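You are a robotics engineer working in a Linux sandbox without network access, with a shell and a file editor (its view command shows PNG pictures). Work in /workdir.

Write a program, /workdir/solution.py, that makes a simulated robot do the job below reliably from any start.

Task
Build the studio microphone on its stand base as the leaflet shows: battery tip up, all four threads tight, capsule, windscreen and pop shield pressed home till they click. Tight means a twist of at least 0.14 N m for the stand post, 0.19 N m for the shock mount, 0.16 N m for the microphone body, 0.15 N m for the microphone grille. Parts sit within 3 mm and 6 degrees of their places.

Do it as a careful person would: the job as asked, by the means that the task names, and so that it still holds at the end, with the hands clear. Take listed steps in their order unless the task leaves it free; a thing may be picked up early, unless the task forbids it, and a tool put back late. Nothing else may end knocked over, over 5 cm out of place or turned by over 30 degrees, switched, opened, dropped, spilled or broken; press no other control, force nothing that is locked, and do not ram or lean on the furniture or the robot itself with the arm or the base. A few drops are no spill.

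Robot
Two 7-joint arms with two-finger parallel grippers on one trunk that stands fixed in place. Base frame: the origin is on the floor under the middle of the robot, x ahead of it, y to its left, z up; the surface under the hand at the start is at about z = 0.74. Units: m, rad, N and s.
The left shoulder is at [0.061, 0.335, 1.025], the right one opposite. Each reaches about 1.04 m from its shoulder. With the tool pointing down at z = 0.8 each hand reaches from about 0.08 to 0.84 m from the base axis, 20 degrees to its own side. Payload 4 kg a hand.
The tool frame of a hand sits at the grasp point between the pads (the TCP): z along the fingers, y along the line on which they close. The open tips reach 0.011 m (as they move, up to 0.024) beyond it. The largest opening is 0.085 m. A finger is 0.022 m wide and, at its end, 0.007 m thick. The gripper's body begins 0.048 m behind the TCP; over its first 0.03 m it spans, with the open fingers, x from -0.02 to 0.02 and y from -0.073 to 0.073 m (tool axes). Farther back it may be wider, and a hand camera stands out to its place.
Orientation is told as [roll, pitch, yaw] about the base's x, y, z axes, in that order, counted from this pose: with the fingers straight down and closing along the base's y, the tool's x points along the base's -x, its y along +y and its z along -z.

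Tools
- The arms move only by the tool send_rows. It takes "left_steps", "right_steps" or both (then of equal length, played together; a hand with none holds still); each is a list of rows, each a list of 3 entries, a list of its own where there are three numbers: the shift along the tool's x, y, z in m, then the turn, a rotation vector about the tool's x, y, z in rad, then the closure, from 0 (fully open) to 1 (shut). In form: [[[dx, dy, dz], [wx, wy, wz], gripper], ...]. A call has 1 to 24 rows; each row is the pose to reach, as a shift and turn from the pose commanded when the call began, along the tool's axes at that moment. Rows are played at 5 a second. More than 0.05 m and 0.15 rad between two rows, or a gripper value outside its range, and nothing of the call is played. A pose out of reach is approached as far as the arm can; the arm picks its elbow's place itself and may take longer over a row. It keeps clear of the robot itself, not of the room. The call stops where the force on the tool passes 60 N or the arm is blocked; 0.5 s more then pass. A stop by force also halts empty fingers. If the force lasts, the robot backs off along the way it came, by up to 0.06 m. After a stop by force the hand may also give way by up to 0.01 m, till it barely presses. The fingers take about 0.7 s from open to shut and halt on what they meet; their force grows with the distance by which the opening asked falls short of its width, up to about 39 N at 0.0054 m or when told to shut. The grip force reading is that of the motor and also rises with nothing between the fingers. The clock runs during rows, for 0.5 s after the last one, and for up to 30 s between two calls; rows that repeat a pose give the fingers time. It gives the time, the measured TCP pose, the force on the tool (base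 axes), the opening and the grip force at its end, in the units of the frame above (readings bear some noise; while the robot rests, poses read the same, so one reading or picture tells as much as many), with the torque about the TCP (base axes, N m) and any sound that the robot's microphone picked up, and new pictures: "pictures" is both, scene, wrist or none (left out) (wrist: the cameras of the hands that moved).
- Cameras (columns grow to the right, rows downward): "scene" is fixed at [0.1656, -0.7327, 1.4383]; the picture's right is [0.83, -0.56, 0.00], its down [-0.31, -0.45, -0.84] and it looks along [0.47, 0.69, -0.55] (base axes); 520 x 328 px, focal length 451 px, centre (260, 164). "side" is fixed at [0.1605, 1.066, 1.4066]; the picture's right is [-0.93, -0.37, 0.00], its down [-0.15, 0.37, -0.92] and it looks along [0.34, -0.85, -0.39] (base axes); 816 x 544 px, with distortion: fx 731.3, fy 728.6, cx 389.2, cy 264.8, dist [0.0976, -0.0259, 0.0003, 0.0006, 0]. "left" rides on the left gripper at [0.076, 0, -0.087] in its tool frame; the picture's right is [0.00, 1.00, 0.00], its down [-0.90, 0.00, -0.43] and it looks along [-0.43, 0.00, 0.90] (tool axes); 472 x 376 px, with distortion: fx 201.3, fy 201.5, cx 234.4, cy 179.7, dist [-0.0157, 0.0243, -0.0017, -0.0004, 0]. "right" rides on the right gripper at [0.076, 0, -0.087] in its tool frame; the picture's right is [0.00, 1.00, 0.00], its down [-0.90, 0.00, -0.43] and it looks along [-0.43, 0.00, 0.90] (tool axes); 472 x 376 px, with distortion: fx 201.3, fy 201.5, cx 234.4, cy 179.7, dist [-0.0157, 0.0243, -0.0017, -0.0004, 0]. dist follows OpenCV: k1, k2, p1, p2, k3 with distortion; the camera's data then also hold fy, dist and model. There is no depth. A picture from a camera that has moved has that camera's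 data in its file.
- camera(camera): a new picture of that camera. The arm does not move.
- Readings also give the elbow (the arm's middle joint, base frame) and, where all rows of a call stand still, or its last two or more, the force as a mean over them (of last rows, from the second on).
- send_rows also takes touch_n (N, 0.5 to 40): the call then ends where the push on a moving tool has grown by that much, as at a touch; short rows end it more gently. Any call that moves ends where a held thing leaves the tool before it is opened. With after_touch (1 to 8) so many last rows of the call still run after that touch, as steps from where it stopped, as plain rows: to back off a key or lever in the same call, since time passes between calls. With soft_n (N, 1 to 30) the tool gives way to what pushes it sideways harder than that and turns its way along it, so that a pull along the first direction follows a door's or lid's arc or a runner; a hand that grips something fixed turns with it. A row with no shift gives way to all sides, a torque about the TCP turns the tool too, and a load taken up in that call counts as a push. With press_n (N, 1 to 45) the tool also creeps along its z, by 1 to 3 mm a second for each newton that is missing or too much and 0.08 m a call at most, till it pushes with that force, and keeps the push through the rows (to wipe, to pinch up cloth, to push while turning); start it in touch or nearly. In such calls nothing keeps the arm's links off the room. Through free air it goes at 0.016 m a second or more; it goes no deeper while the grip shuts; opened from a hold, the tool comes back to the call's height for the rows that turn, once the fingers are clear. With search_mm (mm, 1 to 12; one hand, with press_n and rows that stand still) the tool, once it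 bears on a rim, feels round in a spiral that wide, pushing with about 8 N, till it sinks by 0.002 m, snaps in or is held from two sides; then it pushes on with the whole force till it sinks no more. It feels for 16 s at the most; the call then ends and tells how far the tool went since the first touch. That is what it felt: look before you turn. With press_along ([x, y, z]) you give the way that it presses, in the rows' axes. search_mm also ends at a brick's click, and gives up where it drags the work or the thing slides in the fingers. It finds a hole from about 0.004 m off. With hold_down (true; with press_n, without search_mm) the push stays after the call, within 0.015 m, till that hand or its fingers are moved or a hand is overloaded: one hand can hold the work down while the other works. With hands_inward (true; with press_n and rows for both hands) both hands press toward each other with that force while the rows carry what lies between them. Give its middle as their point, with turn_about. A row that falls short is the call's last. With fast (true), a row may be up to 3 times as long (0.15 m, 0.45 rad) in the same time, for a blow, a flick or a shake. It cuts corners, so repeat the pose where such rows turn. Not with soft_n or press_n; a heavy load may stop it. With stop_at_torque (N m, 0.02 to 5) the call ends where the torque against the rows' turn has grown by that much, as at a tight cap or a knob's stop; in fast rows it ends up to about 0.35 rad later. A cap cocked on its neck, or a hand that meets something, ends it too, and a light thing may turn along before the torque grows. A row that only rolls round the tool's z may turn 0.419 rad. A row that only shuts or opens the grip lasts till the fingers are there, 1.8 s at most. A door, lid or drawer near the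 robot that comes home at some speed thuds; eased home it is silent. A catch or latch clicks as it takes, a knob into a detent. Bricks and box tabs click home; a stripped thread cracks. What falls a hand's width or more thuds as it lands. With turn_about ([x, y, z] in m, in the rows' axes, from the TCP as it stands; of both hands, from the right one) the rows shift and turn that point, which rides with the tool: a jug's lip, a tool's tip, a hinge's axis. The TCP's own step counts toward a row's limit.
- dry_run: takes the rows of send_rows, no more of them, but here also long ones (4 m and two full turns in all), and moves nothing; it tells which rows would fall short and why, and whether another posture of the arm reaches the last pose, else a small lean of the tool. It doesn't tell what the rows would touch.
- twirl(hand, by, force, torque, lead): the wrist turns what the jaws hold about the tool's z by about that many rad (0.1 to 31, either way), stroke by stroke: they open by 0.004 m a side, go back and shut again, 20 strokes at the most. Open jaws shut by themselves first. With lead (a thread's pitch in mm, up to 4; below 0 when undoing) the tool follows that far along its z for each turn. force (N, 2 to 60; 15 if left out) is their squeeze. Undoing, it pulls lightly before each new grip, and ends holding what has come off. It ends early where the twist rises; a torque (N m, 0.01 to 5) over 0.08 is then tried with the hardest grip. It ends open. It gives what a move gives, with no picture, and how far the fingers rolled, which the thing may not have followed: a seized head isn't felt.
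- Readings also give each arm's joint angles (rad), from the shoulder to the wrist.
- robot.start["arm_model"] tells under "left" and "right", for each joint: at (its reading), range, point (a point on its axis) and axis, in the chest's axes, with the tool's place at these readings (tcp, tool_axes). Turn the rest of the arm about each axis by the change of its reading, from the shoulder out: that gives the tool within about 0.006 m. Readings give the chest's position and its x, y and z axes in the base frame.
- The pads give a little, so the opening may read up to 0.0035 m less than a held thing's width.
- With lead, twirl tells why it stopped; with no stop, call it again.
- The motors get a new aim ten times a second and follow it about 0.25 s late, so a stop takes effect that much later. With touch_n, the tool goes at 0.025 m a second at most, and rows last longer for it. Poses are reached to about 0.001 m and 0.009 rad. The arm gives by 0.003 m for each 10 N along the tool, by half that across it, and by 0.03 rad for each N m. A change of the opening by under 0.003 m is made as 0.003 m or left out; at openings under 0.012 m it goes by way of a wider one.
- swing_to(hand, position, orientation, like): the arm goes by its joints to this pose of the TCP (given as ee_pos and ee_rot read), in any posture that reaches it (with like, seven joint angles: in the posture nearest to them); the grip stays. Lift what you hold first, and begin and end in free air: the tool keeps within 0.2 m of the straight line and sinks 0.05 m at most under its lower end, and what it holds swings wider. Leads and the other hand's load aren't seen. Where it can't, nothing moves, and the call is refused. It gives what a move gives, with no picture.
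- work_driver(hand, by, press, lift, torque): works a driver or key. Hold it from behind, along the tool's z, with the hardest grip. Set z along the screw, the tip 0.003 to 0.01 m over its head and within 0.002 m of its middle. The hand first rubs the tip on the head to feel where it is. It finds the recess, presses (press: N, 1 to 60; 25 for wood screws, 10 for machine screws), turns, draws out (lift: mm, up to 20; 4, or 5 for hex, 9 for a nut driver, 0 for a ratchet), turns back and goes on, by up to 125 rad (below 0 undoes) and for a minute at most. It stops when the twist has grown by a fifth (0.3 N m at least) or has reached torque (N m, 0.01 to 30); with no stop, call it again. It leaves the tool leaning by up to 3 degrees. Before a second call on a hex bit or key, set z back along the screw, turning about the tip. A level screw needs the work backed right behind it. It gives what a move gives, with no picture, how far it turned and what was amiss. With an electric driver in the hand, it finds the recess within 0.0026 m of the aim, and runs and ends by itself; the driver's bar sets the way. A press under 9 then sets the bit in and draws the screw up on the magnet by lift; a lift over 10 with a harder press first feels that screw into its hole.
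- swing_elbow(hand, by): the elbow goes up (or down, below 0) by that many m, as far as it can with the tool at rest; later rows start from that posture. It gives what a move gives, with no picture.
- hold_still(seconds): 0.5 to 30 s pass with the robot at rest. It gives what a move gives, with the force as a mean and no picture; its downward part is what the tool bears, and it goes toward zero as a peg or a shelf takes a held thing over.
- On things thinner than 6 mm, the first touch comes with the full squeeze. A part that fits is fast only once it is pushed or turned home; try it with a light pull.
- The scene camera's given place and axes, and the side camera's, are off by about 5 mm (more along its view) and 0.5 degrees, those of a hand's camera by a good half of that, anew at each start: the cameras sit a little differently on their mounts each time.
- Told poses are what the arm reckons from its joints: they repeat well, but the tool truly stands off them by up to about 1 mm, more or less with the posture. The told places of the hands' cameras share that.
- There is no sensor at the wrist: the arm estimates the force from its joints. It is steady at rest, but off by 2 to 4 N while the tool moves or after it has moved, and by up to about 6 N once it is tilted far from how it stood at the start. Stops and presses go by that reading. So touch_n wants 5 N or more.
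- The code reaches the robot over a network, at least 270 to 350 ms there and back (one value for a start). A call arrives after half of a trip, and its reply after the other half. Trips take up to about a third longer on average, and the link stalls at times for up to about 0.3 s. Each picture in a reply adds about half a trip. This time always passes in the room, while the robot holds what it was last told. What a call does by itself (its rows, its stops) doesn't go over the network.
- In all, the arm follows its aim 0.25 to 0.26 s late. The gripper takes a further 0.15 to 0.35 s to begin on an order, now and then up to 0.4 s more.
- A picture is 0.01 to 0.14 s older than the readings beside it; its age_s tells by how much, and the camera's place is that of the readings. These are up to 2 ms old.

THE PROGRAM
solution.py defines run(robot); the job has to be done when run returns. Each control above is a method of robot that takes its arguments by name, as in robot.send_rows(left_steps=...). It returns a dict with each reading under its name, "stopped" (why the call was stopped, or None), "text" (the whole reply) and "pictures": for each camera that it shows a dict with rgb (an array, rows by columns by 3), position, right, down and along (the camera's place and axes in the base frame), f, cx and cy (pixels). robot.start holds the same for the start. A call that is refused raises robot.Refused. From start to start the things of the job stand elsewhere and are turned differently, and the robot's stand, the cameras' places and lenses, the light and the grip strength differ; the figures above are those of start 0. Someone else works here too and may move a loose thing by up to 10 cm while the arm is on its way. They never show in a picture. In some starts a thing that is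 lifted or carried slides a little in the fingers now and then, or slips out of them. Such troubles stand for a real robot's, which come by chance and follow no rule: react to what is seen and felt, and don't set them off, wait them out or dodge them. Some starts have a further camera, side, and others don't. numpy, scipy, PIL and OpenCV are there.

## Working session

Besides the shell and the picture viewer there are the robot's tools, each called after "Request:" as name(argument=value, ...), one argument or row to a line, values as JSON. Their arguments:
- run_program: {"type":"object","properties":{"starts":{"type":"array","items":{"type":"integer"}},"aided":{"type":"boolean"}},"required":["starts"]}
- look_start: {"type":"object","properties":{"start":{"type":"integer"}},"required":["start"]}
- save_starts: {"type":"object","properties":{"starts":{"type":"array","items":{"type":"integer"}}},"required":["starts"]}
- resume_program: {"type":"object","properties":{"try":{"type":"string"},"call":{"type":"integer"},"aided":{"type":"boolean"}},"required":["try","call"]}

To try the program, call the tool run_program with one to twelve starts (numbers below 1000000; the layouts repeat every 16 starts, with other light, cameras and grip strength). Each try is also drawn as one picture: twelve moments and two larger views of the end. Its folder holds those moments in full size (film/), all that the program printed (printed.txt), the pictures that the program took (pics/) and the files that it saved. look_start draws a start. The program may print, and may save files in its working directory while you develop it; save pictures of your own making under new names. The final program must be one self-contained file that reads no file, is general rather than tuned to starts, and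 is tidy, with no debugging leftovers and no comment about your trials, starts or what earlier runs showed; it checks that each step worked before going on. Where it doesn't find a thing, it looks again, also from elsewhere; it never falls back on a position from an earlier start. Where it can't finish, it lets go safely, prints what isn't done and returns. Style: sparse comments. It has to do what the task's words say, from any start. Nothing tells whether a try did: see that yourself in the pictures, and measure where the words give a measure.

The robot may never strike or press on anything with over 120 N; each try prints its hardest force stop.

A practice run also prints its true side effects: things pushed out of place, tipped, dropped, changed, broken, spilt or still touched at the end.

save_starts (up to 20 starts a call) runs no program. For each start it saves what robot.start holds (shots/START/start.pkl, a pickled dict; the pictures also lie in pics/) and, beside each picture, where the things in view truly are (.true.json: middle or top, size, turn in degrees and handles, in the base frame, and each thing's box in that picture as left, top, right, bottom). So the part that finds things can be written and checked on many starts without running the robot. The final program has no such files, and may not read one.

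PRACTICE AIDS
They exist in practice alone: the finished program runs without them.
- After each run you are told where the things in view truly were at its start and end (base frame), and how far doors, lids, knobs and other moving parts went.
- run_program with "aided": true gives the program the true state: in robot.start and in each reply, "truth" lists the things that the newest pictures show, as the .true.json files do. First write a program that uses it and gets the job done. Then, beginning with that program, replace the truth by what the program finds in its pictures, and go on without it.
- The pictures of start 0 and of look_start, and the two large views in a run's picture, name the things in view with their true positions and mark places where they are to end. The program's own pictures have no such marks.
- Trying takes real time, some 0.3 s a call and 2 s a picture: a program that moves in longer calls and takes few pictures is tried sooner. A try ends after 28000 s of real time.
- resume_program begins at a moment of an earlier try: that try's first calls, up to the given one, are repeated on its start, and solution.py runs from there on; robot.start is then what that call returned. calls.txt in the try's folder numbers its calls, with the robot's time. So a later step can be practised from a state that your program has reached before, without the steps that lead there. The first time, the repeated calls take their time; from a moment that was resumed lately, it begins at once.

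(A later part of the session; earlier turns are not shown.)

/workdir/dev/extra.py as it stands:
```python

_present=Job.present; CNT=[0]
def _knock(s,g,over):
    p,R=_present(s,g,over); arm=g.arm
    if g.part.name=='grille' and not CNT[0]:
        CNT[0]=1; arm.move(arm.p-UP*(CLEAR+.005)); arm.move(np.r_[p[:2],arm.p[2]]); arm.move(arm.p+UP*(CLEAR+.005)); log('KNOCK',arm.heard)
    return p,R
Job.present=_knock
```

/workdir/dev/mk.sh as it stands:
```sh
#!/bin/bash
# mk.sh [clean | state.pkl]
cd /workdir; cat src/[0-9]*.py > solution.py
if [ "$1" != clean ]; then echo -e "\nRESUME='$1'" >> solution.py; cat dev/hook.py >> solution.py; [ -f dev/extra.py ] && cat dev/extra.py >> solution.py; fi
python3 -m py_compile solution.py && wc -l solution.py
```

```bash
cd /workdir; cat src/7_job.py
```

```text
# ---------------------------------------------------------------- the job

# Two rounds of looks for each hand: x, y toward its own side, pitch, and yaw toward its own side.
SURVEYS = (((0.45, 0.26, 0, 15), (0.47, 0.02, 0, 0), (0.62, 0.08, -12, 0), (0.62, 0.30, -12, 20)),
           ((0.62, 0.45, -5, 40), (0.44, 0.40, 16, 40), (0.44, 0.12, 20, 10), (0.54, 0.12, 0, 90)))
SURVEY_HEIGHT = 1.02
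SEARCH_ORDER = ("pop shield", "base", "windscreen", "shock mount", "body", "grille", "capsule",
                "battery", "post")
FLAT = [0.006, 0.006, 0, 0, 0, 0.1]
TIGHT, CLEAR = 0.32, SAG + 0.015
SLOT_GUESSES = np.array([(0, 0, 0), (0.004, 0, 0), (-0.004, 0, 0)])
PROBES = sorted(grid(*[np.arange(-3, 4) * 0.0017] * 2, [0]), key=norm)[:29]


class Job:
    def __init__(self, robot):
        self.robot, self.scene = robot, Scene()
        self.arms = {hand: Arm(robot, hand) for hand in SIDES}

    # ------------------------------------------------------------ moving

    def travel(self, arm, p, R):
        for other in self.arms.values():
            if other is not arm:
                self.park(other)
        self.drive(arm, p, R)

    def drive(self, arm, p, R):
        arm.mend_posture()
        for _ in range(4):
            if not arm.play(*plan_route(self.scene, arm, p, R)) and LOAD_SHIFTED not in arm.stopped:
                raise Trouble(f"the {arm.hand} arm was stopped on its way: {arm.stopped}")
            arm.mend_posture()
            if norm(p - arm.p) < 0.012 and norm(R - arm.R).max() < 0.05:
                return
        raise Trouble(f"the {arm.hand} arm did not get there")

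    def park(self, arm):
        p = np.array([0.54, 0.6 * arm.side, 1.1])
        if norm(p - arm.p) > 0.03:
            self.drive(arm, p, turn(UP * 1.3 * arm.side) @ TOOL_DOWN)

    # ------------------------------------------------------------ seeing

    def look(self, arm):
        reply = self.robot.camera(camera=arm.hand)
        arm.listen(reply)
        view = View(reply["pictures"][arm.hand], arm.correction, arm.gap)
        if self.scene.mat:
            view.classify(self.scene.mat)
        return view

    def look_around(self, poses):
        views = []
        for arm in self.arms.values():
            for x, y, pitch, yaw in poses:
                R = Rotation.from_euler("yz", [pitch, yaw * arm.side], degrees=True).as_matrix()
                with suppress(NoWay):
                    self.travel(arm, np.array([x, y * arm.side, SURVEY_HEIGHT]), R @ TOOL_DOWN)
                    views.append(self.look(arm))
        return views

    def lost(self):
        parts = self.scene.parts
        return [parts[name] for name in SEARCH_ORDER if name in parts and parts[name].p is None]

    def survey(self):
        """Look over the desk for the parts whose places are not known."""
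        scene, views = self.scene, []
        for poses, least in zip(SURVEYS, (2.5 * SURE, SURE)):
            if not self.lost():
                return
            views += self.look_around(poses)
            if not scene.mat:
                scene.find_mat(views)
                for view in views:
                    view.classify(scene.mat)
            for part in self.lost():
                part.p, part.R = Fit(scene, part, views).find(least)
            if scene.mat.clutter is None and not self.lost():
                scene.map_clutter(views)

    def review(self, views, target):
        """Bring the target up to date, dropping views that the newest one does not bear out."""
        scene = self.scene
        if target.name == "pop shield":
            holder = scene.holder
            holder.p, _ = Fit(scene, holder, views).adjust(holder.p, holder.R, [0.004, 0.004, 0, 0, 0, 0])
        pose, newest = Fit(scene, target, views).find(), Fit(scene, target, views[-1:])
        if len(views) > 1 and (pose[0] is None or newest.quality(*pose) < 2 * SURE):
            del views[:-1]
            pose = newest.find()
        target.p, target.R = pose

    def review_neighbours(self, views, target, around):
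        """Bring the parts near a place up to date; those that have gone are lost."""
        for part in self.scene.things(target):
            if part.grip and part.round and norm(part.middle - around) < 0.2:
                fit = Fit(self.scene, part, views)
                if fit.in_sight():
                    pose = fit.adjust(part.p, part.R, FLAT, part.middle)
                    quality = fit.quality(*pose)
                    found = fit.find() if quality < SURE else pose
                    part.p, part.R = pose if found[0] is None and quality > 0 else found

    def calibrate(self, arm):
        """Find how the camera sits on its mount from how the base seems to move between views."""
        base, views = self.scene.base, []
        for roll, height, x, y in ((-2.1, 0.2, 0, 0), (-2.1, 0.1, 0, 0.06), (0, 0.1, -0.06, 0),
                                   (0, 0.2, 0, 0), (2.1, 0.2, 0, 0), (2.1, 0.1, 0, -0.06)):
            R = arm.upright(base.p, roll)
            self.travel(arm, base.p + R @ [x, y, -height], R)
            views.append(self.look(arm))
        prior = np.eye(6, 8) / np.array([0.003, 0.003, 0.004, 0.006, 0.006, 0.006])[:, None]
        for _ in range(3):
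            rows, misses = [prior], [-prior[:, :6] @ arm.correction]
            for view in views:
                fit = Fit(self.scene, base, [view])
                p, base.R = fit.adjust(base.p, base.R, [0.006, 0.006, 0.006, 0, 0, 0.1])
                if fit.quality(p, base.R) < 2 * SURE or norm(p - base.p) > 0.025:
                    base.p = None
                    raise Trouble("the base is not where it was")
                ray = p + DISC_TOP * UP - view.p
                weight = (np.eye(3) - 0.8 * np.outer(unit(ray), unit(ray))) / 0.0002
                rows.append(weight @ np.c_[-view.R, -np.cross(view.R.T, ray).T, np.eye(3, 2)])
                misses.append(weight @ (p - base.p))
            change = np.linalg.lstsq(np.concatenate(rows), np.concatenate(misses), rcond=None)[0]
            arm.correction = arm.correction + change[:6]
            base.p = base.p + [*change[6:], 0]
            for view in views:
                view.aim(arm.correction)
        arm.calibrated = True

    def locate_base(self, arm):
        """Place the base by two views from opposite sides, whose errors cancel."""
        base, views = self.scene.base, []
        rolls = [arm.upright(base.p, roll) for roll in (-np.pi / 2, np.pi / 2)]
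        for R in sorted(rolls, key=lambda R: norm(R - arm.R).sum()):
            self.travel(arm, base.p + UP * (base.length + 0.06), R)
            views.append(self.look(arm))
        fit = Fit(self.scene, base, views)
        pose = fit.adjust(base.p, base.R, FLAT)
        if fit.quality(*pose) < 2 * SURE or base.moved_by(*pose) > 0.008:
            base.p, base.R = fit.find()
            raise Trouble("the base is not where it was")
        base.p, base.R = pose

    def check_hold(self, arm):
        """Before a part goes in: see that the base has stayed. The grip hardly feels the soft
        windscreen, so that is looked for as well."""
        part, base, views = arm.load.part, self.scene.base, [self.look(arm)]
        fit = Fit(self.scene, base, views)
        pose = fit.adjust(base.p, base.R, FLAT)
        if fit.quality(*pose) < SURE or base.moved_by(*pose) > 0.006:
            pose = fit.find()
            if pose[0] is not None:
                base.p, base.R = pose
            raise Trouble("the base is not where it was")
        if arm.load.soft:
            fit = Fit(self.scene, part, views)
            if fit.quality(*fit.adjust(part.p, part.R, [0.001, 0.001, 0.004, 0, 0, 0])) < SURE:
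                arm.load = part.p = None
                raise Slipped("the windscreen slipped out of the fingers")

    # ------------------------------------------------------------ handling

    def approach(self, part, failed):
        """Bring a hand before the part, with a grasp planned on looks from nearby and from there."""
        views, searches = [], 0
        for _ in range(14):
            if part.p is None or (self.lost() and searches < 2):
                searches += 1
                self.survey()
            if part.p is None:
                raise Trouble(f"the {part.name} was not found")
            grasp = plan_grasp(self.scene, self.arms, part, failed)
            if grasp is None:
                part.p = None
                raise Trouble(f"the {part.name} is out of the hands' reach")
            arm = grasp.arm
            there = norm(grasp.before - arm.p) < 0.03 and norm(grasp.R - arm.R).max() < 0.4
            try:
                self.travel(arm, *((grasp.before, grasp.R) if views else plan_side_view(self.scene, grasp)))
            except NoWay:
                failed.append(grasp)
                continue
            if there and len(views) == 2:
                return grasp
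            views = views[-1:] + [self.look(arm)]
            self.review(views, part)
            if searches < 2:
                self.review_neighbours(views, part, grasp.p)
            if part.p is None:
                views = []
        raise Trouble(f"the {part.name} could not be made out")

    def close_on(self, grasp):
        arm = grasp.arm
        arm.grip(grasp.width - FOAM_SQUEEZE if grasp.soft else 0)
        if not grasp.holds():
            raise Trouble(f"the fingers did not close on the {grasp.part.name}")

    def reach(self, grasp, p, R):
        """Put the open fingers round the part."""
        arm = grasp.arm
        arm.grip(grasp.opening)
        arm.settle_at(p - STAND_OFF * R[:, 2], R)
        arm.move(p, R, 0.005, touch_n=10)
        if norm(p - arm.p) > 0.004:
            raise Trouble(f"the hand met something near the {grasp.part.name}")

    def pick(self, grasp):
        arm, part = grasp.arm, grasp.part
        self.reach(grasp, grasp.p, grasp.R)
        self.close_on(grasp)
        if grasp.use == FIT and part.round:
            arm.grip(grasp.width + 0.008)
            arm.move(grasp.p, rolled(grasp.R, np.pi / 2))
            self.close_on(grasp)
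            part.p, part.R = np.r_[arm.p[:2], part.p[2]], np.eye(3)
        grasp.fix(arm.p, arm.R)
        arm.load = grasp
        if not arm.move(arm.p + 0.03 * UP, stride=0.01):
            raise Trouble(f"the {part.name} did not come up")

    def let_go(self, arm, opening):
        """Open the fingers and draw them back."""
        arm.load = None
        arm.grip(min(opening, WIDEST))
        arm.move(arm.p - STAND_OFF * arm.R[:, 2])
        arm.grip(WIDEST)

    def set_down(self, grasp):
        arm, part = grasp.arm, grasp.part
        place = plan_place(self.scene, self.arms, grasp)
        if place is None:
            raise Trouble(f"there is no room for the {part.name}")
        p, R = grasp.holding(*place)
        self.travel(arm, p + 0.025 * UP, R)
        arm.move(p - 0.009 * UP, R, 0.003, touch_n=14 if part is self.scene.base else 5)
        part.p, part.R = place
        self.let_go(arm, grasp.width + 0.02)

    def put_anywhere(self, arm):
        """Lower the load straight down till it bears, and let go."""
        part = arm.load.part
        arm.move(arm.p - (arm.p[2] - DESK) * UP, stride=0.005, touch_n=6)
        arm.load = part.p = None

    def empty_hands(self):
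        """After a step that went wrong: set down what is held, and draw the hands back."""
        for arm in self.arms.values():
            if arm.load:
                self.attempt(self.set_down, arm.load)
            if arm.load:
                self.attempt(self.put_anywhere, arm)
            if arm.closure > 0:
                self.attempt(self.let_go, arm, arm.gap + 0.012)

    def fetch(self, part):
        """Take the part in the grasp that fits it, standing it up first if need be; the base is
        only set down in its working place."""
        failed = []
        for _ in range(10):
            grasp = self.approach(part, failed)
            try:
                self.pick(grasp)
                if grasp.use == FIT:
                    return grasp
                self.set_down(grasp)
                failed.clear()
                if part is self.scene.base:
                    return grasp
            except Trouble as trouble:
                print(trouble)
                failed.append(grasp)
                self.empty_hands()
        raise Trouble(f"the {part.name} could not be taken")

    # ------------------------------------------------------------ fitting

    def probe(self, arm, p, R, over, inside):
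        """Lower the load till the tool is about at p, trying nearby if it lands on a rim. A load
        that has slid in the fingers stops early even in its hole, so depths are also compared."""
        self.travel(arm, p + UP * (over + CLEAR), R)
        offsets, heights = list(PROBES), []
        while offsets and len(heights) < 2 * len(PROBES):
            offset = offsets.pop(0)
            arm.settle_at(np.r_[p[:2], arm.p[2]] + offset, R)
            arm.move(p + offset - 0.004 * UP, R, 0.002, touch_n=5)
            height = arm.p[2] - p[2]
            if self.popped():
                break
            if height < inside or (heights and height < heights[-1][0] - 0.003):
                return
            if heights and height > heights[-1][0] + 0.003:
                offsets.insert(0, heights[-1][1])
            heights.append((height, offset))
            arm.move(arm.p + (inside + 0.005) * UP, R)
        arm.move(np.r_[arm.p[:2], p[2] + over + CLEAR], R, 0.004)
        raise Trouble(f"the {arm.load.part.name} did not go in")

    def feel_in(self, arm, p, R, over):
        """Lower the pop shield till the tool is about at p, and let the tool feel for the slot
        if the tang lands on its rim. False if it does not sink near there."""
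        self.travel(arm, p + UP * (over + CLEAR), R)
        arm.settle_at(p + UP * (over + CLEAR), R)
        arm.move(p - 0.004 * UP, R, 0.002, touch_n=5)
        landed = arm.p[2]
        if landed - p[2] > SEATS["pop shield"].inside:
            arm.press(9, 0.4, search_mm=6)
        return norm(arm.p[:2] - p[:2]) < 0.0075 and arm.p[2] < max(p[2] + over - 0.005, landed - 0.01)

    def present(self, grasp, over):
        """Bring the part near its seat; returns the tool's pose that will seat it."""
        arm, part = grasp.arm, grasp.part
        p, R = grasp.holding(*self.scene.seat(part))
        if part.round:
            Rs = rolled(grasp.R, np.linspace(-np.pi, np.pi, 13))
            strain = arm.solve(np.tile(p, (13, 1)), Rs)[1]
            R = frame(-UP, Rs[np.argmin(strain + 0.1 * norm(Rs - grasp.R).max(axis=1))][:, 0])
        self.travel(arm, p + UP * (over + CLEAR) + 0.05 * self.scene.base.R[:, 0], R)
        self.check_hold(arm)
        arm.heard = arm.heard.replace("snap", "")
        return p, R

    def popped(self):
        """Whether a catch has been heard to let go."""
        return any("pop" in arm.heard for arm in self.arms.values())

    def screw(self, arm, part):
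        """Turn the part till it is tight; False if it never gets so."""
        for _ in range(3):
            arm.read(self.robot.twirl(hand=arm.hand, by=4 * np.pi, force=15, torque=TIGHT,
                                      lead=SEATS[part.name].pitch))
            if arm.stopped:
                break
        return "twist" in arm.stopped

    def push_home(self, arm, part):
        """Feel for the part's top with the fingertips, and press on it if it has yet to click.
        Returns how far the top then is above its place."""
        seat, R = SEATS[part.name], frame(-UP, arm.R[:, 0])
        top = self.scene.base.p + UP * (seat.bottom + part.length + tip_reach(seat.feeler))
        arm.grip(seat.feeler)
        arm.move(np.r_[top[:2], arm.p[2]], R)
        for share in (0.7, 1, 0):
            arm.move(top - 0.007 * UP, R, 0.004, touch_n=6)
            excess = arm.p[2] - top[2]
            if not share * seat.push or "snap" in arm.heard or not -0.005 < excess < 0.012:
                break
            arm.press(share * seat.push, 2)
            arm.move(arm.p + 0.01 * UP, R)
        arm.move(top + 0.04 * UP, R)
        arm.grip(WIDEST)
        return excess

    def take_off(self, grasp):
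        """Lift a part that sits badly off its seat again."""
        arm, part, pitch = grasp.arm, grasp.part, SEATS[grasp.part.name].pitch
        if pitch:
            arm.read(self.robot.twirl(hand=arm.hand, by=-8 * np.pi, force=30, lead=-pitch))
        self.close_on(grasp)
        if arm.move(arm.p + 0.06 * UP, stride=0.004, touch_n=9):
            arm.load = grasp
            grasp.follow()

    def fit(self, grasp):
        """Put a round part on the microphone, and screw or press it home."""
        arm, part, scene, seat = grasp.arm, grasp.part, self.scene, SEATS[grasp.part.name]
        over, grasp.opening = scene.base.length - seat.bottom, grasp.width + 0.016
        p, R = self.present(grasp, over)
        try:
            self.probe(arm, p, R, over, seat.inside)
        except Slipped as slip:
            print(slip)
        held, arm.load = bool(arm.load), None
        part.p, part.R = scene.seat(part)
        for _ in range(3):
            tight = held and seat.pitch and self.screw(arm, part)
            self.let_go(arm, grasp.width + 0.008)
            excess = self.push_home(arm, part)
            if excess < -0.005:
                part.p = None
                raise Trouble(f"the {part.name} did not stay on")
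            if excess < 0.002 and (tight or not seat.pitch) and ("snap" in arm.heard or not seat.push):
                return
            print(f"the {part.name} is not home yet")
            self.reach(grasp, p + excess * UP, R)
            self.close_on(grasp)
            held = True
        self.take_off(grasp)
        raise Trouble(f"the {part.name} would not go home")

    def plug_in(self, grasp):
        """Put the pop shield's tang in its socket, and press till it clicks."""
        arm, part, seat = grasp.arm, grasp.part, SEATS[grasp.part.name]
        over = seat.joint - seat.bottom
        p, R = self.present(grasp, over)
        with suppress(Slipped):
            for offset in SLOT_GUESSES @ self.scene.base.R.T:
                if self.feel_in(arm, p + offset, R, over):
                    arm.press(seat.push, 2)
                if "snap" in arm.heard:
                    break
                arm.move(np.r_[arm.p[:2], p[2] + over + CLEAR], R, 0.004, touch_n=12)
        if "snap" not in arm.heard:
            raise Trouble("the pop shield did not click home")
        part.p, part.R = self.scene.seat(part)
        self.let_go(arm, grasp.width + 0.012)

    def advance(self):
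        """Do the next step."""
        scene, base = self.scene, self.scene.base
        if self.popped() and self.remaining()[0] == "grille":
            print("the capsule has come off")
            scene.lose_last()
        for arm in self.arms.values():
            arm.heard = ""
        self.survey()
        if base not in scene.fitted or base.p is None or not scene.stands(base):
            self.fetch(base)
            scene.fitted += [base] * (base not in scene.fitted)
        for arm in self.arms.values():
            if not arm.calibrated:
                self.calibrate(arm)
        self.locate_base(self.arms[FITTER])
        part = scene.parts[self.remaining()[0]]
        (self.fit if part.round else self.plug_in)(self.fetch(part))
        scene.join(part)

    def remaining(self):
        done = [part.name for part in self.scene.fitted]
        return [name for name in SEATS if name not in done]

    def attempt(self, action, *arguments):
        """False if the action failed in any way; the hands can then still be emptied."""
        try:
            action(*arguments)
        except Exception as trouble:
            print(trouble)
            return False
        return True


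def run(robot):
    job, setbacks = Job(robot), 0
    while job.remaining() and setbacks < 6:
        if job.attempt(job.advance):
            setbacks = 0
        else:
            setbacks += 1
            job.empty_hands()
    for arm in job.arms.values():
        job.attempt(job.park, arm)
    if job.remaining():
        print("Not fitted:", ", ".join(job.remaining()))
```

```bash
cd /workdir; export OMP_NUM_THREADS=1 OPENBLAS_NUM_THREADS=1; ls runs/031_start39/; dev/mk.sh /workdir/runs/031_start39/state303.pkl; cat dev/hook.py
```

```text
calls.txt
film
film.png
log.txt
looks.pkl
pics
printed.txt
solution.py
state000.pkl
state139.pkl
state195.pkl
state249.pkl
state303.pkl
state381.pkl
state442.pkl
state478.pkl
1748 solution.py


# ================= dev hooks
import pickle, time, traceback, os
FULL={'base':'stand base','post':'stand post','shock mount':'shock mount','body':'microphone body','battery':'microphone battery','capsule':'microphone capsule','grille':'microphone grille','windscreen':'foam windscreen','pop shield':'pop shield'}
LOG=open('log.txt','a'); TRUTH={}; ST={'n':0,'t':0}
_print=print
def log(*a):
    with np.printoptions(precision=3,suppress=True,linewidth=200): _print('%3d %4.0f'%(ST['n'],ST['t']),*a,file=LOG,flush=True)
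def print(*a):
    log('PRINT',*a); _print(*[str(x)[:150] for x in a])
    if isinstance(a[0],Exception) and not isinstance(a[0],Trouble): log('TRACE',traceback.format_exc())
def mm(v): return '('+' '.join('%.1f'%(x*1e3) for x in np.ravel(v))+')'
class Spy:
    def __init__(s,r): s.r=r; s.start=r.start; s.Refused=r.Refused
    def __getattr__(s,name):
        def call(**kw):
            ST['n']+=1; o=getattr(s.r,name)(**kw); ST['t']=o.get('time_s',ST['t'])
            if name=='camera':
                TRUTH.clear()
                for t in o.get('truth') or []: TRUTH[t['name']]=t
                ST['truth']=dict(TRUTH)
            extra=[l[:130].replace('; the commanded pose is now the measured one','') for l in o['text'].split('\n') if not l.startswith(('left_','right_','chest','time_s','stops so far')) and 'joints allow' not in l and 'as much as was asked' not in l]
            if name=='twirl': log('    twirl %.1f'%o['fingers rolled'],o['stopped'],o.get('right_ft_torque'),[l for l in extra if l.startswith('heard')])
            elif extra and name not in('camera','swing_elbow'): log('   ',name,extra)
            return o
        return call
def err(part,p=None,R=None):
    t=TRUTH.get(FULL[part.name]); p=part.p if p is None else p; R=part.R if R is None else R
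    if p is None: return 'LOST'+(' true %s tilt %d'%(t['centre'],t['tilt']) if t else '')
    L=.036 if part.name=='base' else part.length; m=p+R[:,2]*L/2; tilt=np.degrees(angle_between(R[:,2],UP))
    s='at %s tilt %.0f'%(mm(m),tilt)
    if t:
        s+=' err %s dtilt %.0f'%(mm(m-t['centre']),tilt-t['tilt'])
        if part.name=='base': s+=' dyaw %.1f'%((np.degrees(np.arctan2(R[1,0],R[0,0]))-t['yaw']+90+180)%360-180)
    return s
def after(cls,name,fn):
    old=getattr(cls,name)
    def new(s,*a,**k):
        r=old(s,*a,**k); fn(s,r,*a,**k); return r
    setattr(cls,name,new)
def before(cls,name,fn):
    old=getattr(cls,name)
    def new(s,*a,**k):
        fn(s,*a,**k); return old(s,*a,**k)
    setattr(cls,name,new)
def _read(s,reply): s.force=np.array(reply[s.hand+'_ft_force']); s.torque=np.array(reply[s.hand+'_ft_torque'])
before(Arm,'read',_read)
def _look(s,v,arm):
    pickle.dump(dict(n=ST['n'],hand=arm.hand,gap=arm.gap,corr=arm.correction,truth=ST.get('truth'),mat=s.scene.mat and (s.scene.mat.p,s.scene.mat.R),parts={n:(t.p,t.R) for n,t in s.scene.parts.items()},load=arm.load and arm.load.part.name),open('looks.pkl','ab'))
after(Job,'look',_look)
before(Job,'look_around',lambda s,*a,**k:log('survey for:',[n for n,t in s.scene.parts.items() if t.p is None]))
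def _rev(s,r,v,t):
    q=Fit(s.scene,t,v).quality(t.p,t.R) if t.p is not None else 0
    log('review',len(v),t.name,err(t),'q %.1f'%q,[n for n,o in s.scene.parts.items() if o.p is None and o is not t] or '')
after(Job,'review',_rev)
after(Job,'calibrate',lambda s,r,a:log('calib',a.hand,mm(a.correction),err(s.scene.base)))
after(Job,'locate_base',lambda s,r,*a,**k:log('tower',err(s.scene.base)))
after(Job,'check_hold',lambda s,r,a:log('hold',err(a.load.part).split('err')[-1]))
after(Job,'feel_in',lambda s,r,a,p,*k:log('feel_in',r,mm((a.p-p)@s.scene.base.R)))
after(Job,'push_home',lambda s,r,*a:log('felt',mm(r)))
before(Job,'pick',lambda s,g:log('pick',g.part.name,g.arm.hand[0],'FSLX'[g.use],'a%.0f lean %.0f m%.0f w%.0f'%(np.degrees(angle_between(-g.R[:,2],g.part.axis)),np.degrees(angle_between(-g.R[:,2],UP)),(g.opening-g.width)*500,g.width*1e3)))
after(Job,'close_on',lambda s,r,g:(abs(g.arm.gap-g.width)>.0012 or norm(g.arm.force)>6) and log('    gap %.1f F'%(g.arm.gap*1e3),g.arm.force))
def _drive(s,r,arm,p,R):
    q=arm.solve(arm.p[None],arm.R[None])[0][0]
    if abs(q[6]-arm.q[6])>.5: log('    posture',arm.hand,arm.q,'model',q)
after(Job,'drive',_drive)
def _move(s,r,p,R=None,stride=0,**k):
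    if 'touch_n' in k and not r: log('    touch at %+.1f F'%((s.p-p)[2]*1e3),s.force)
after(Arm,'move',_move)
after(Arm,'press',lambda s,r,f,*a,**k:log('    press',f,mm(s.p),s.force))
after(Job,'set_down',lambda s,r,g:log('set',g.part.name,mm(g.part.p)))
def _save(s):
    st=dict(scene=s.scene,arms={h:{k:v for k,v in vars(a).items() if k!='robot'} for h,a in s.arms.items()})
    class P(pickle.Pickler):
        def reducer_override(p,o):
            if type(o).__name__ in('Scene','Thing','Piece','Mat'): return (str,(type(o).__name__,)) if False else (dict,((('__cls',type(o).__name__),),),None,None,iter(vars(o).items()))
            return NotImplemented
    P(open('state%03d.pkl'%ST['n'],'wb')).dump(st); log('== step',s.remaining()[0])
before(Job,'advance',_save)
def _revive(o,memo):
    if isinstance(o,dict) and '__cls' in o:
        if id(o) not in memo:
            memo[id(o)]=x=object.__new__(globals()[o['__cls']])
            for k,v in o.items():
                if k!='__cls': setattr(x,k,_revive(v,memo))
        return memo[id(o)]
    if isinstance(o,dict): return {k:_revive(v,memo) for k,v in o.items()}
    if isinstance(o,list): return [_revive(v,memo) for v in o]
    return o
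_run=run
def run(robot):
    t0=time.time(); robot=Spy(robot)
    try:
        if RESUME:
            raw=pickle.load(open(RESUME,'rb')); st=_revive(raw,{}); ST['n']=int(RESUME[-7:-4])
            def init(s,r):
                s.robot=r; s.scene=st['scene']; s.arms={}
                for n,t in s.scene.parts.items():
                    t.shape(t.pieces)
                    if n!='base': t.grip=GRIPS[n]; t.shape(SHAPES[n])
                for h in SIDES: s.arms[h]=a=object.__new__(Arm); vars(a).update(st['arms'][h]); a.robot=r; a.calibrated=a.correction.any()
            Job.__init__=init
        _run(robot)
    except Exception:
        log(traceback.format_exc()); _print(traceback.format_exc()[-600:])
    log('end real %.0f cpu %.0f'%(time.time()-t0,time.process_time()))
```

```bash
cd /workdir; cat src/1_model.py; cat src/4_scene.py
```

```text
"""Build the studio microphone on its stand base.

The wrist cameras find the parts by fitting solid models to the colours they see. The base is
set flat on the free strip of desk; each part is stood up, taken from above, and screwed or
pressed onto it. Lengths are in metres, except in the tables of shapes, which are in mm.
"""
from contextlib import suppress
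from dataclasses import dataclass

import cv2
import numpy as np
from scipy.spatial.transform import Rotation

DESK, MAT, TRUNK = 0.740, 0.752, 0.15
UP = np.array([0.0, 0.0, 1.0])
TOOL_DOWN = np.diag([-1.0, 1.0, -1.0])
SIDES = {"left": 1, "right": -1}
ROUND = np.arange(0, 360, 15)


class Trouble(Exception):
    """A step did not work."""


class Slipped(Trouble):
    """A part has left the fingers."""


class NoWay(Trouble):
    """No route leads to a pose."""


# ---------------------------------------------------------------- geometry

def norm(v):
    return np.linalg.norm(v, axis=-1)


def unit(v):
    return v / np.maximum(norm(v), 1e-9)[..., None]


def turn(vector):
    return Rotation.from_rotvec(vector).as_matrix()


def angle_between(a, b):
    return np.arccos(np.clip(np.sum(a * b, axis=-1), -1, 1))


def swing(a, b):
    """The shortest turn from direction a to direction b, as a rotation vector."""
    return unit(np.cross(a, b)) * angle_between(a, b)


def rolled(R, angle):
    return R @ turn(UP * np.asarray(angle)[..., None])


def heading(angle):
    return np.stack([np.cos(angle), np.sin(angle), np.zeros_like(angle)], axis=-1)


def frame(z, x):
    """Axes with the given z, and x as near to the given one as can be."""
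    z, x = np.broadcast_arrays(unit(z), x)
    y = unit(np.cross(z, x))
    return np.stack([np.cross(y, z), y, z], axis=-1)


def placed(points, p, R):
    return points @ np.swapaxes(R, -1, -2) + p[..., None, :]


def placed_spheres(spheres, p, R):
    centres = placed(spheres[..., :3], p, R)
    return np.concatenate([centres, np.broadcast_to(spheres[..., 3:], (*centres.shape[:-1], 1))], -1)


def grid(*axes):
    return np.stack(np.meshgrid(*axes, indexing="ij"), axis=-1).reshape(-1, len(axes))


def climb(score, steps, halvings):
    """Pattern search from zero; score takes a batch of parameter vectors."""
    best = np.zeros(len(steps))
    top = score(best[None])[0]
    moves = np.concatenate([np.diag(steps), -np.diag(steps)])
    for _ in range(halvings + 1):
        for _ in range(12):
            gains = score(best + moves) - top
            if gains.max() <= 0:
                break
            joint = best + moves.T @ np.maximum(gains, 0) / gains.max()
            joint_gain = score(joint[None])[0] - top
            best = joint if joint_gain > gains.max() else best + moves[gains.argmax()]
            top += max(joint_gain, gains.max())
        moves = moves / 2
    return best, top


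# ---------------------------------------------------------------- shapes

(UNKNOWN, WOOD, TEAL, PAPER, GREY, BLACK, CORD, STEEL, BRASS, GOLD, WHITE, GREEN, MESH,
 FOAM, MIRROR) = range(15)
METALS = [STEEL, BRASS, GOLD]


class Piece:
    """A convex solid of one material: an upright cylinder, or a box if it has half sizes."""

    def __init__(self, material, low, high, size, top=None, at=(0, 0), across=False):
        self.material, self.round = material, np.isscalar(size)
        self.span, self.size, self.top = np.array([low, high]), size, top
        self.centre = np.array([*at, (low + high) / 2]) / 1000
        self.axes = np.eye(3)[:, [1, 2, 0]] if across else np.eye(3)
        self.half = np.array([*np.broadcast_to(size, 2), (high - low) / 2]) / 1000
        if self.round:
            outline = heading(np.linspace(0, 2 * np.pi, 40 if size > 30 else 20, endpoint=False))
        else:
            outline = grid([-1, 1], [-1, 1], [0])
        taper = 1 if top is None else top / size
        self.ends = (outline - UP) * self.half, (outline * taper + UP) * self.half

    def cut(self, lift, floor, ceiling):
        """What lies between two heights of the cylinder once it is lifted, or None."""
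        span = self.span + 1000 * lift
        if span[1] > 1000 * floor + 0.5 and span[0] < 1000 * ceiling + 0.5:
            return Piece(self.material, *np.clip(span, 1000 * floor, 1000 * ceiling), self.size, self.top)
        return None

    def points(self, spacing=1.0):
        share = np.linspace(0, 1, 2 + int(2 * self.half[2] / spacing))[:, None, None]
        points = (self.ends[0] * (1 - share) + self.ends[1] * share).reshape(-1, 3)
        return placed(points, self.centre, self.axes)

    def distance(self, points):
        q = np.abs((points - self.centre) @ self.axes)
        if self.round:
            q[..., 0], q[..., 1] = np.hypot(q[..., 0], q[..., 1]), -1
        q -= self.half
        return norm(np.maximum(q, 0)) + np.minimum(q.max(axis=-1), 0)


class Thing:
    """Pieces stacked along z from the thing's bottom; p and R place it, p is None if lost."""

    def __init__(self, name, pieces):
        self.name, self.p, self.R = name, None, np.eye(3)
        self.grip = GRIPS.get(name)
        self.shape(pieces)

    def shape(self, pieces):
        self.pieces = pieces
        corners = [piece.points() for piece in pieces]
        self.corners = np.concatenate(corners)
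        self.cuts = np.cumsum([0] + [len(c) for c in corners])
        self.levels = np.array([piece.centre[2] for piece in pieces])
        self.solids = [piece for piece in pieces if piece.half[2] > 0]
        self.cue = max(self.solids, key=lambda piece: piece.half[0] * piece.half[1:].max())
        self.skin = np.concatenate([piece.points(0.008) for piece in self.solids])
        self.length = self.corners[:, 2].max()
        self.radius = norm(self.corners[:, :2]).max()
        self.round = all(piece.round for piece in pieces)

    @property
    def axis(self):
        return self.R[:, 2]

    @property
    def middle(self):
        return self.p + self.axis * self.length / 2

    def moved_by(self, p, R):
        """How far its ends would be from where they are."""
        return max(norm(p - self.p), norm(p - self.p + (R[:, 2] - self.axis) * self.length))

    def distance(self, points):
        """Signed distance of points; beyond a few centimetres only a lower bound."""
        result = norm(points - self.middle) - np.hypot(self.radius, self.length / 2)
        near = result < 0.08
        local = (points[near] - self.p) @ self.R
        result[near] = np.min([piece.distance(local) for piece in self.solids], axis=0)
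        return result


SOCKET_REACH, DISC_TOP = 0.054, 0.012
SHAPES = {
    "base": [Piece(GREY, 0, 12, 69.5), Piece(GREY, 12, 26, 13), Piece(STEEL, 26, 36, 4.7),
             Piece(BLACK, 12, 34, (8, 11), at=(54, 0)), Piece(STEEL, 34, 34, (8, 11), at=(54, 0)),
             Piece(BLACK, 34.1, 34.1, (2.5, 5.5), at=(54, 0))],
    "post": [Piece(BLACK, 0, 0, 5), Piece(STEEL, 0, 42, 11), Piece(STEEL, 42, 52, 4.7)],
    "shock mount": [Piece(BLACK, 0, 11, 20), Piece(BLACK, 11, 34, 27.3), Piece(CORD, 34, 34, 25),
                    Piece(BLACK, 34.1, 34.1, 17)],
    "body": [Piece(STEEL, 0, 19, 13.5), Piece(BRASS, 19, 40, 22), Piece(BLACK, 40, 43, 22),
             Piece(BRASS, 43, 68, 22), Piece(GOLD, 68, 78, 18), Piece(BLACK, 78, 78, 7.5)],
    "battery": [Piece(GREEN, 0, 36, 7), Piece(WHITE, 36, 50, 7)],
    "capsule": [Piece(BLACK, 0, 0, 6), Piece(WHITE, 0, 22, 13.2), Piece(GOLD, 22, 34, 12)],
    "grille": [Piece(BLACK, 0, 0, 18.5), Piece(STEEL, 0, 11, 20.7), Piece(MESH, 11, 48, 21.4),
               Piece(MESH, 48, 56, 21.4, top=12)],
    "windscreen": [Piece(BLACK, 0, 0, 18), Piece(FOAM, 0, 45, 28.5), Piece(FOAM, 45, 55, 28.5, top=23)],
    "pop shield": [Piece(STEEL, 0, 18, (2.5, 5.5)), Piece(BLACK, 18, 58, (6, 9)),
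                   Piece(BLACK, 58, 138, 3), Piece(BLACK, 174, 182, 40, across=True)],
}

# In mm: the width at the grip, where the fingertips are in a grip from above, and the heights
# at which a slanted grip may cross the axis.
GRIPS = {
    "base": (26, 15, ()),
    "post": (22, 20, (22, 29)),
    "shock mount": (54, 13, (22,)),
    "body": (44, 42, (42, 33, 52)),
    "battery": (14, 38, (26, 18, 34)),
    "capsule": (26.5, 6, (15,)),
    "grille": (43, 18, (26, 34)),
    "windscreen": (57, 18, (26, 34)),
    "pop shield": (18, None, (38, 44)),
}
NECK_WIDTH, NECK_LEVELS, FOAM_SQUEEZE = 6, (122, 98, 74), 0.008


@dataclass
class Seat:
    bottom: float       # of the seated part, over the bottom of the base
    joint: float        # the height from which the part shows
    inside: float       # this near its seat, the part has passed every rim
    pitch: float = 0.0  # of its thread, in mm
    push: float = 0.0   # a force that makes it click home
    feeler: float = 0.0  # the opening at which the fingertips land on its top


SEATS = {
    "post": Seat(0.026, 0.026, 0.0075, pitch=1.7),
    "shock mount": Seat(0.068, 0.068, 0.0075, pitch=1.7, feeler=0.048),
    "body": Seat(0.085, 0.102, 0.014, pitch=1.5),
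    "battery": Seat(0.127, 0.163, 0.03),
    "capsule": Seat(0.163, 0.163, 0.011, push=36),
    "grille": Seat(0.155, 0.155, 0.005, pitch=1.2),
    "windscreen": Seat(0.1665, 0.1665, 0.06, push=20),
    "pop shield": Seat(0.016, 0.034, 0.005, push=30),
}

# The mat's own axes: x from its front edge toward the leaflet, y to the left, z from its top.
MAT_HALF_WIDTH, DESK_EDGE = 0.275, -0.23
LEAFLET_FOOT, LEAFLET_HALF_WIDTH, LEAFLET_LEAN = 0.25, 0.215, np.radians(32)
LEAFLET_TOP, OTHER_LEAFLETS, WALL = 0.28, 0.36, 0.47
BESIDE_MAT, CLUTTER_TOP = 0.33, 0.01
CELL = 0.005
DESK_CELLS = np.arange(DESK_EDGE, 0.36, CELL), np.arange(-0.65, 0.65, CELL)
FIXTURES = {
    "small ring": ((0.035, -0.126, 0), [Piece(WHITE, 0, 16, 12), Piece(BLACK, 16, 16, 7)]),
    "large ring": ((0.115, 0.129, 0), [Piece(WHITE, 0, 16, 20.5), Piece(TEAL, 16, 16, 14)]),
    "holder": ((0.124, 0.228, 0), [Piece(WHITE, 0, 17, (10, 15))]),
}

WIDEST = 0.085
CAMERA_PLACE, CAMERA_ALONG = np.array([0.076, 0.0, -0.087]), unit(np.array([-0.43, 0.0, 0.903]))

# Rows of x, y, z in the tool's axes and a radius; a finger's are from the inner edge of its tip.
FINGER = np.array([(x * side, y, z, 0) for side in (-1, 0, 1) for x, y, z in (
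    (11, 0, 0), (11, 7, 0), (11, 0, -18), (11, 8, -14), (11, 0, -36), (12, 15, -24),
    (14, 20, -38), (14, 31, -50), (14, 31, -64), (20, 10, -56))]) / 1000
PALM = np.array([(0, y, -68, 21) for y in (-45, -22, 0, 22, 45)]
                + [(0, 0, z, 42) for z in (-100, -125)]
                + [(0, 0, z, 52) for z in (-160, -200, -240, -280, -320)]
                + [(82, 0, -97, 23), (56, 0, -114, 12), (-41, 0, -94, 21), (-41, 0, -112, 21)]
                + [(62, y, -155, 24) for y in (-28, 0, 28)]) / 1000


def tip_reach(gap):
    return np.sqrt(0.0575 ** 2 - (gap / 2 - 0.0057) ** 2) - 0.033


def hand_spheres(gap):
    """The hand as spheres in its tool axes, for one opening or an array of them."""
    gap = np.asarray(gap, float)[..., None, None]
    finger = FINGER + gap / 2 * [0, 1, 0, 0] + tip_reach(gap) * [0, 0, 1, 0]
    palm = np.broadcast_to(PALM, (*finger.shape[:-2], *PALM.shape))
    return np.concatenate([finger, finger * [1, -1, 1, 1], palm], axis=-2)


SURE = 0.35


class Fit:
    """Scores poses of one thing by how much better they explain the pictures than its absence."""

    def __init__(self, scene, thing, views):
        self.scene, self.thing, self.views, self.gains = scene, thing, views, []
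        for view in views:
            expected, taken = scene.expected(view, thing)
            gain = np.zeros((*taken.shape, MIRROR + 3), np.float32)
            gain[..., 1:-1] = view.odds - np.take_along_axis(view.odds, expected[..., None], 2)
            gain[..., -1] = -gain.max(axis=2)
            gain[expected == UNKNOWN] = np.clip(gain[expected == UNKNOWN], -1, 0.2)
            gain[expected == PAPER] = np.minimum(gain[expected == PAPER], 1)
            gain[taken] = np.maximum(gain[taken], 0) / 2
            gain[~view.seen] = 0
            self.gains.append(gain)
        self.index = np.arange(taken.size).reshape(taken.shape) * (MIRROR + 3)

    def evidence(self, p, R, rim=False):
        """Summed gain of each pose; with rim, less what is left unexplained just around it."""
        total = np.zeros(len(p))
        for view, gain in zip(self.views, self.gains):
            for i, (window, labels) in enumerate(view.paint(self.thing, p, R, 4 * rim)):
                if rim and labels.size:
                    near, far = (cv2.dilate(labels, np.ones((n, n), np.uint8)) for n in (3, 9))
                    labels[(far > 0) & (near == 0)] = MIRROR + 2
                total[i] += gain.take(self.index[window] + labels).sum()
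        return total

    def area(self, p, R):
        """The pixels that the thing would show in all the pictures together."""
        return sum(np.count_nonzero(view.seen[window] & (labels > 0)) for view in self.views
                   for window, labels in view.paint(self.thing, p[None], R[None]))

    def in_sight(self):
        """Whether some picture shows most of the place where the thing is thought to be."""
        skin = placed(self.thing.skin, self.thing.p, self.thing.R)
        return any(view.sample(view.seen, skin)[1].mean() > 0.7 for view in self.views)

    def quality(self, p, R):
        return self.evidence(p[None], R[None], rim=True)[0] / (self.area(p, R) + 100)

    def settle(self, p, R):
        points = placed(self.thing.skin, p, R)
        return p - UP * (points[..., 2] - self.scene.height(points, self.thing)).min(axis=-1)[..., None]

    def refine(self, p, R, step=0.004, halvings=3):
        thing = self.thing
        centre = UP * thing.length / 2
        if thing.round:
            R = frame(R[:, 2], UP + [0.01, 0.003, 0])
        middle, area = p + R @ centre, self.area(p, R) + 100
        lever = max(thing.length / 2, thing.radius)

        def poses(changes):
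            changes = np.pad(changes, ((0, 0), (0, thing.round)))
            turned = R @ turn(changes[:, 3:] / lever)
            rest = self.settle(middle + changes[:, :3] - turned @ centre, turned)
            return rest + UP * changes[:, 2:3], turned

        def score(changes):
            ps, Rs = poses(changes)
            height = (ps + Rs @ centre)[:, 2] + 2 * np.abs(changes[:, 2])
            return self.evidence(ps, Rs) / area - 25 * height

        best, _ = climb(score, [step] * (6 - thing.round), halvings)
        ps, Rs = poses(best[None])
        return ps[0], Rs[0]

    def adjust(self, p, R, leeway, pivot=None, axes=np.eye(3)):
        """The best fit near a pose, given how far it may well shift along and turn about the axes."""
        freedoms = np.diag(leeway)[np.flatnonzero(leeway)]
        pivot = p if pivot is None else pivot

        def poses(changes):
            shift, spin = (half @ axes.T for half in np.hsplit(changes @ freedoms, 2))
            return pivot + shift + turn(spin) @ (p - pivot), turn(spin) @ R

        best, _ = climb(lambda changes: self.evidence(*poses(changes)) - 10 * norm(changes) ** 2,
                        [0.5] * len(freedoms), 4)
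        ps, Rs = poses(best[None])
        return ps[0], Rs[0]

    def at_rest(self, p, R):
        """The best fit near a pose that stands or lies flat."""
        thing = self.thing
        middle = p + R[:, 2] * thing.length / 2
        if thing.round:
            R = frame(R[:, 2], UP + [0.01, 0.003, 0])
        steepest = R[:, np.abs(R[2]).argmax()]
        R = turn(swing(steepest * np.sign(steepest[2]), UP)) @ R
        p = self.settle(middle - R[:, 2] * thing.length / 2, R)
        yaw = 0 if thing.round and abs(R[2, 2]) > 0.5 else 0.2
        return self.adjust(p, R, [0.008, 0.008, 0, 0, 0, yaw], p + R[:, 2] * thing.length / 2)

    def propped(self, p, R):
        """Whether there is a step or a thing that it could lean on in this pose."""
        skin = placed(self.thing.skin, p, R)
        gap = self.scene.clearance(np.pad(skin, ((0, 0), (0, 1))), self.thing)
        return np.ptp(self.scene.height(skin, self.thing)) > 0 or gap < (0.002 if self.thing.round else 0.012)

    def track(self, p, R):
        """The best fit near a pose, or like it, in which the thing could stay."""
        free = [self.refine(*pose, 0.002, 2) for pose in self.variants(*self.refine(p, R))]
        poses = [self.at_rest(*pose) for pose in [(p, R), *free]]
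        return self.choose(poses + [pose for pose in free if self.propped(*pose)])

    def find(self, least=SURE):
        """The thing's pose, near its last one or elsewhere; p is None if it is not in sight."""
        thing, scene = self.thing, self.scene
        if thing.name == "pop shield":
            slots = [(scene.holder.p, scene.holder.R)]
            if "windscreen" not in scene.parts and scene.base.p is not None:
                slots.append(scene.seat(thing))
            pose = self.choose([self.adjust(*slot, [0.0007, 0.0007, 0, 0.04, 0.04, 0.05]) for slot in slots])
            if self.quality(*pose) > 2 * SURE:
                return pose
        poses = [] if thing.p is None else [self.track(thing.p, thing.R)]
        if not poses or self.quality(*poses[0]) < 3 * SURE or thing.moved_by(*poses[0]) > 0.008:
            poses.append(self.track(*self.search()))
        pose = self.choose(poses)
        free = self.scene.from_walls(placed(thing.skin, *pose)).min() > -0.012
        return pose if free and self.quality(*pose) > least else (None, thing.R)

    def postures(self):
        """Ways the thing may rest: a height at which it shows well, its turns, and how many spots
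        to try. The pop shield may also lean on something."""
        thing, around = self.thing, np.linspace(0, 2 * np.pi, 16, endpoint=False)
        low, standing = 1.4 * thing.cue.half.min(), np.array([np.eye(3), TOOL_DOWN])
        if thing.name == "base":
            return [(low, turn(UP * around[:, None]), 6)]
        if thing.round:
            return [(low, np.r_[frame(heading(around), -UP), standing], 6), (thing.length, standing, 4)]
        return [(low + rise, frame(heading(around) + UP * np.tan(np.arcsin(rise / thing.cue.centre[2])), -UP),
                 2 if rise else 6) for rise in np.arange(0, 0.17, 0.02)]

    def spots(self, height, count):
        """Places on the desk where the pictures agree on a blob like the thing's largest piece."""
        cells, cue = self.scene.mat.cells(), self.thing.cue
        cells[:, 2] = self.scene.height(cells, self.thing) + height
        free = self.scene.from_walls(cells) > 0
        own = [1 + piece.material for piece in self.thing.solids]
        votes, voters = np.zeros(len(cells)), np.zeros(len(cells))
        for view, gain in zip(self.views, self.gains):
            values, seen = view.sample(gain, cells)
            votes += seen * np.maximum(values[:, own].max(axis=1) + values[:, 1 + cue.material], 0)
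            voters += seen
        votes = (free * self.odds(cells) * votes / (voters + 0.5)).reshape(len(DESK_CELLS[0]), -1)
        blur = 0.7 * cue.half[0] / CELL
        blobs = cv2.GaussianBlur(votes, (0, 0), blur) - cv2.GaussianBlur(votes, (0, 0), 2.5 * blur)
        peaks = np.flatnonzero(blobs == cv2.dilate(blobs, np.ones((5, 5), np.uint8)))
        return cells[peaks[np.argsort(-blobs.flat[peaks])[:count]]]

    def search(self):
        """A rough fit, anywhere on the desk."""
        starts = []
        for height, turns, count in self.postures():
            for spot in self.spots(height, count):
                ps = self.settle(spot - turns @ self.thing.cue.centre, turns)
                scores = self.evidence(ps, turns, rim=True) * self.odds(ps)
                starts += [(scores[i], ps[i], turns[i]) for i in np.argsort(-scores)[:3]]
        starts.sort(key=lambda start: -start[0])
        return self.choose([self.refine(p, R, 0.006, 1) for _, p, R in starts[:6]])

    def variants(self, p, R):
        """The pose, and others that look much like it."""
        if self.thing.round:
            return [(p, R), (p + R[:, 2] * self.thing.length, R @ TOOL_DOWN)]
        disc = self.thing.cue
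        turns = R @ turn(np.outer(np.radians(np.arange(0, 360, 3)), disc.axes[:, 2]))
        ps = p + (R - turns) @ disc.centre
        best = self.evidence(ps, turns).argmax()
        return [(ps[best], turns[best])]

    def choose(self, poses):
        ps, Rs = map(np.array, zip(*poses))
        return poses[np.argmax(self.evidence(ps, Rs, rim=True) * self.odds(ps))]

    def odds(self, points):
        """Well beside the mat, what looks like a part is more often something else."""
        return np.interp(np.abs(self.scene.mat.local(points)[:, 1]), [BESIDE_MAT, 0.55], [1, 0.3])


class Scene:
    """What is known of the desk: the mat, what is fixed on it, and the parts."""

    def __init__(self):
        self.mat, self.holder, self.fixtures, self.fitted = None, None, [], []
        self.parts = {name: Thing(name, pieces) for name, pieces in SHAPES.items()}
        self.base, self.earlier_shape = self.parts["base"], None

    def find_mat(self, views):
        self.mat, self.fixtures = Mat(views), []
        for name, (place, pieces) in FIXTURES.items():
            fixture = Thing(name, pieces)
            fixture.p, fixture.R = self.mat.p + self.mat.R @ place, self.mat.R
            self.fixtures.append(fixture)
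        self.holder = self.fixtures[-1]

    def things(self, apart_from=None):
        return [thing for thing in (*self.fixtures, *self.parts.values())
                if thing is not apart_from and thing.p is not None]

    def expected(self, view, apart_from=None):
        """The material that each pixel should show, and where that is a thing's."""
        expected, taken = view.ground.copy(), np.zeros_like(view.seen)
        for thing in sorted(self.things(apart_from), key=lambda t: -norm(t.middle - view.p)):
            (window, labels), = view.paint(thing, thing.p[None], thing.R[None])
            expected[window][labels > 0] = labels[labels > 0] - 1
            taken[window] |= labels > 0
        return expected, taken

    def map_clutter(self, views):
        """Note how far each cell is from what lies beside the mat and is no part."""
        cells = self.mat.cells()
        votes = np.zeros(len(cells))
        for view in views:
            strange = np.sign(np.log(0.3) - view.odds[..., WOOD]) * (self.expected(view)[0] == WOOD)
            values, seen = view.sample(strange, cells)
            votes += seen * values
        near_part = np.min([part.distance(cells) for part in self.things()], axis=0) < 0.012
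        free = (votes <= 0) | near_part | (np.abs(self.mat.local(cells)[:, 1]) < BESIDE_MAT)
        free = free.reshape(len(DESK_CELLS[0]), -1).astype(np.uint8)
        self.mat.clutter = CELL * cv2.distanceTransform(free, cv2.DIST_L2, 5)

    def height(self, points, thing):
        """Of what the thing could rest on at these points: the desk, the mat or the base's disc."""
        ground, base = self.mat.height(points), self.base
        if base in self.fitted and thing is not base:
            ground[norm(points[..., :2] - base.p[:2]) < base.radius] = base.p[2] + DISC_TOP
        return ground

    def headroom(self, spheres):
        """How far each set of spheres is above the desk and the mat."""
        local = self.mat.local(spheres[..., :3])
        above_mat = np.maximum(local[..., 2], self.mat.outside(local) - 0.0015)
        return (np.minimum(spheres[..., 2] - DESK, above_mat) - spheres[..., 3]).min(axis=-1)

    def from_walls(self, points):
        """How far points are from the leaflets, the wall, the clutter and the robot's trunk."""
        local = self.mat.local(points)
        aside = np.abs(local[..., 1])
        between = np.minimum(aside - LEAFLET_HALF_WIDTH, OTHER_LEAFLETS - aside)
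        least = np.max([self.mat.before_leaflet(local), local[..., 2] - LEAFLET_TOP, between], axis=0)
        return np.min([least, WALL - local[..., 0], self.mat.from_clutter(local),
                       norm(points[..., :2]) - TRUNK], axis=0)

    def clearance(self, spheres, apart_from=None):
        """How far each set of spheres is from all that stands on the desk or around it."""
        least = self.from_walls(spheres[..., :3])
        for thing in self.things(apart_from):
            least = np.minimum(least, thing.distance(spheres[..., :3]))
        return (least - spheres[..., 3]).min(axis=-1)

    def stands(self, part):
        """Whether the part is upright, on level ground."""
        around = part.p + part.radius * heading(np.radians(ROUND))
        return angle_between(part.axis, UP) < 0.1 and np.ptp(self.height(around, part)) == 0

    def seat(self, part):
        """The part's place in the finished microphone; the pop shield's x points at it."""
        p = self.base.p + UP * SEATS[part.name].bottom
        if part.round:
            return p, np.eye(3)
        return p + self.base.R[:, 0] * SOCKET_REACH, self.base.R @ turn(np.pi * UP)

    def join(self, part):
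        """Make the seated part one thing with the base, leaving out what is hidden."""
        seat = SEATS[part.name]
        self.fitted.append(part)
        self.earlier_shape = self.base.pieces
        if seat.pitch:
            self.base.grip = part.grip[0], part.grip[1] + 1000 * seat.bottom, ()
        if part.round:
            lower = [piece.cut(0, -1, seat.joint) if piece.round else piece for piece in self.base.pieces]
            upper = [piece.cut(seat.bottom, seat.joint, 1) for piece in part.pieces]
            self.base.shape([piece for piece in lower + upper if piece])
            del self.parts[part.name]

    def lose_last(self):
        """The part that was joined last has come off again."""
        part = self.fitted.pop()
        self.parts[part.name], part.p = part, None
        self.base.shape(self.earlier_shape)
```

```bash
cd /workdir; grep "== step" runs/031_start39/log.txt
```

```text
  0    0 == step post
139  472 == step shock mount
195  695 == step body
249  952 == step battery
303 1112 == step capsule
381 1317 == step grille
442 1564 == step windscreen
478 1653 == step pop shield
```

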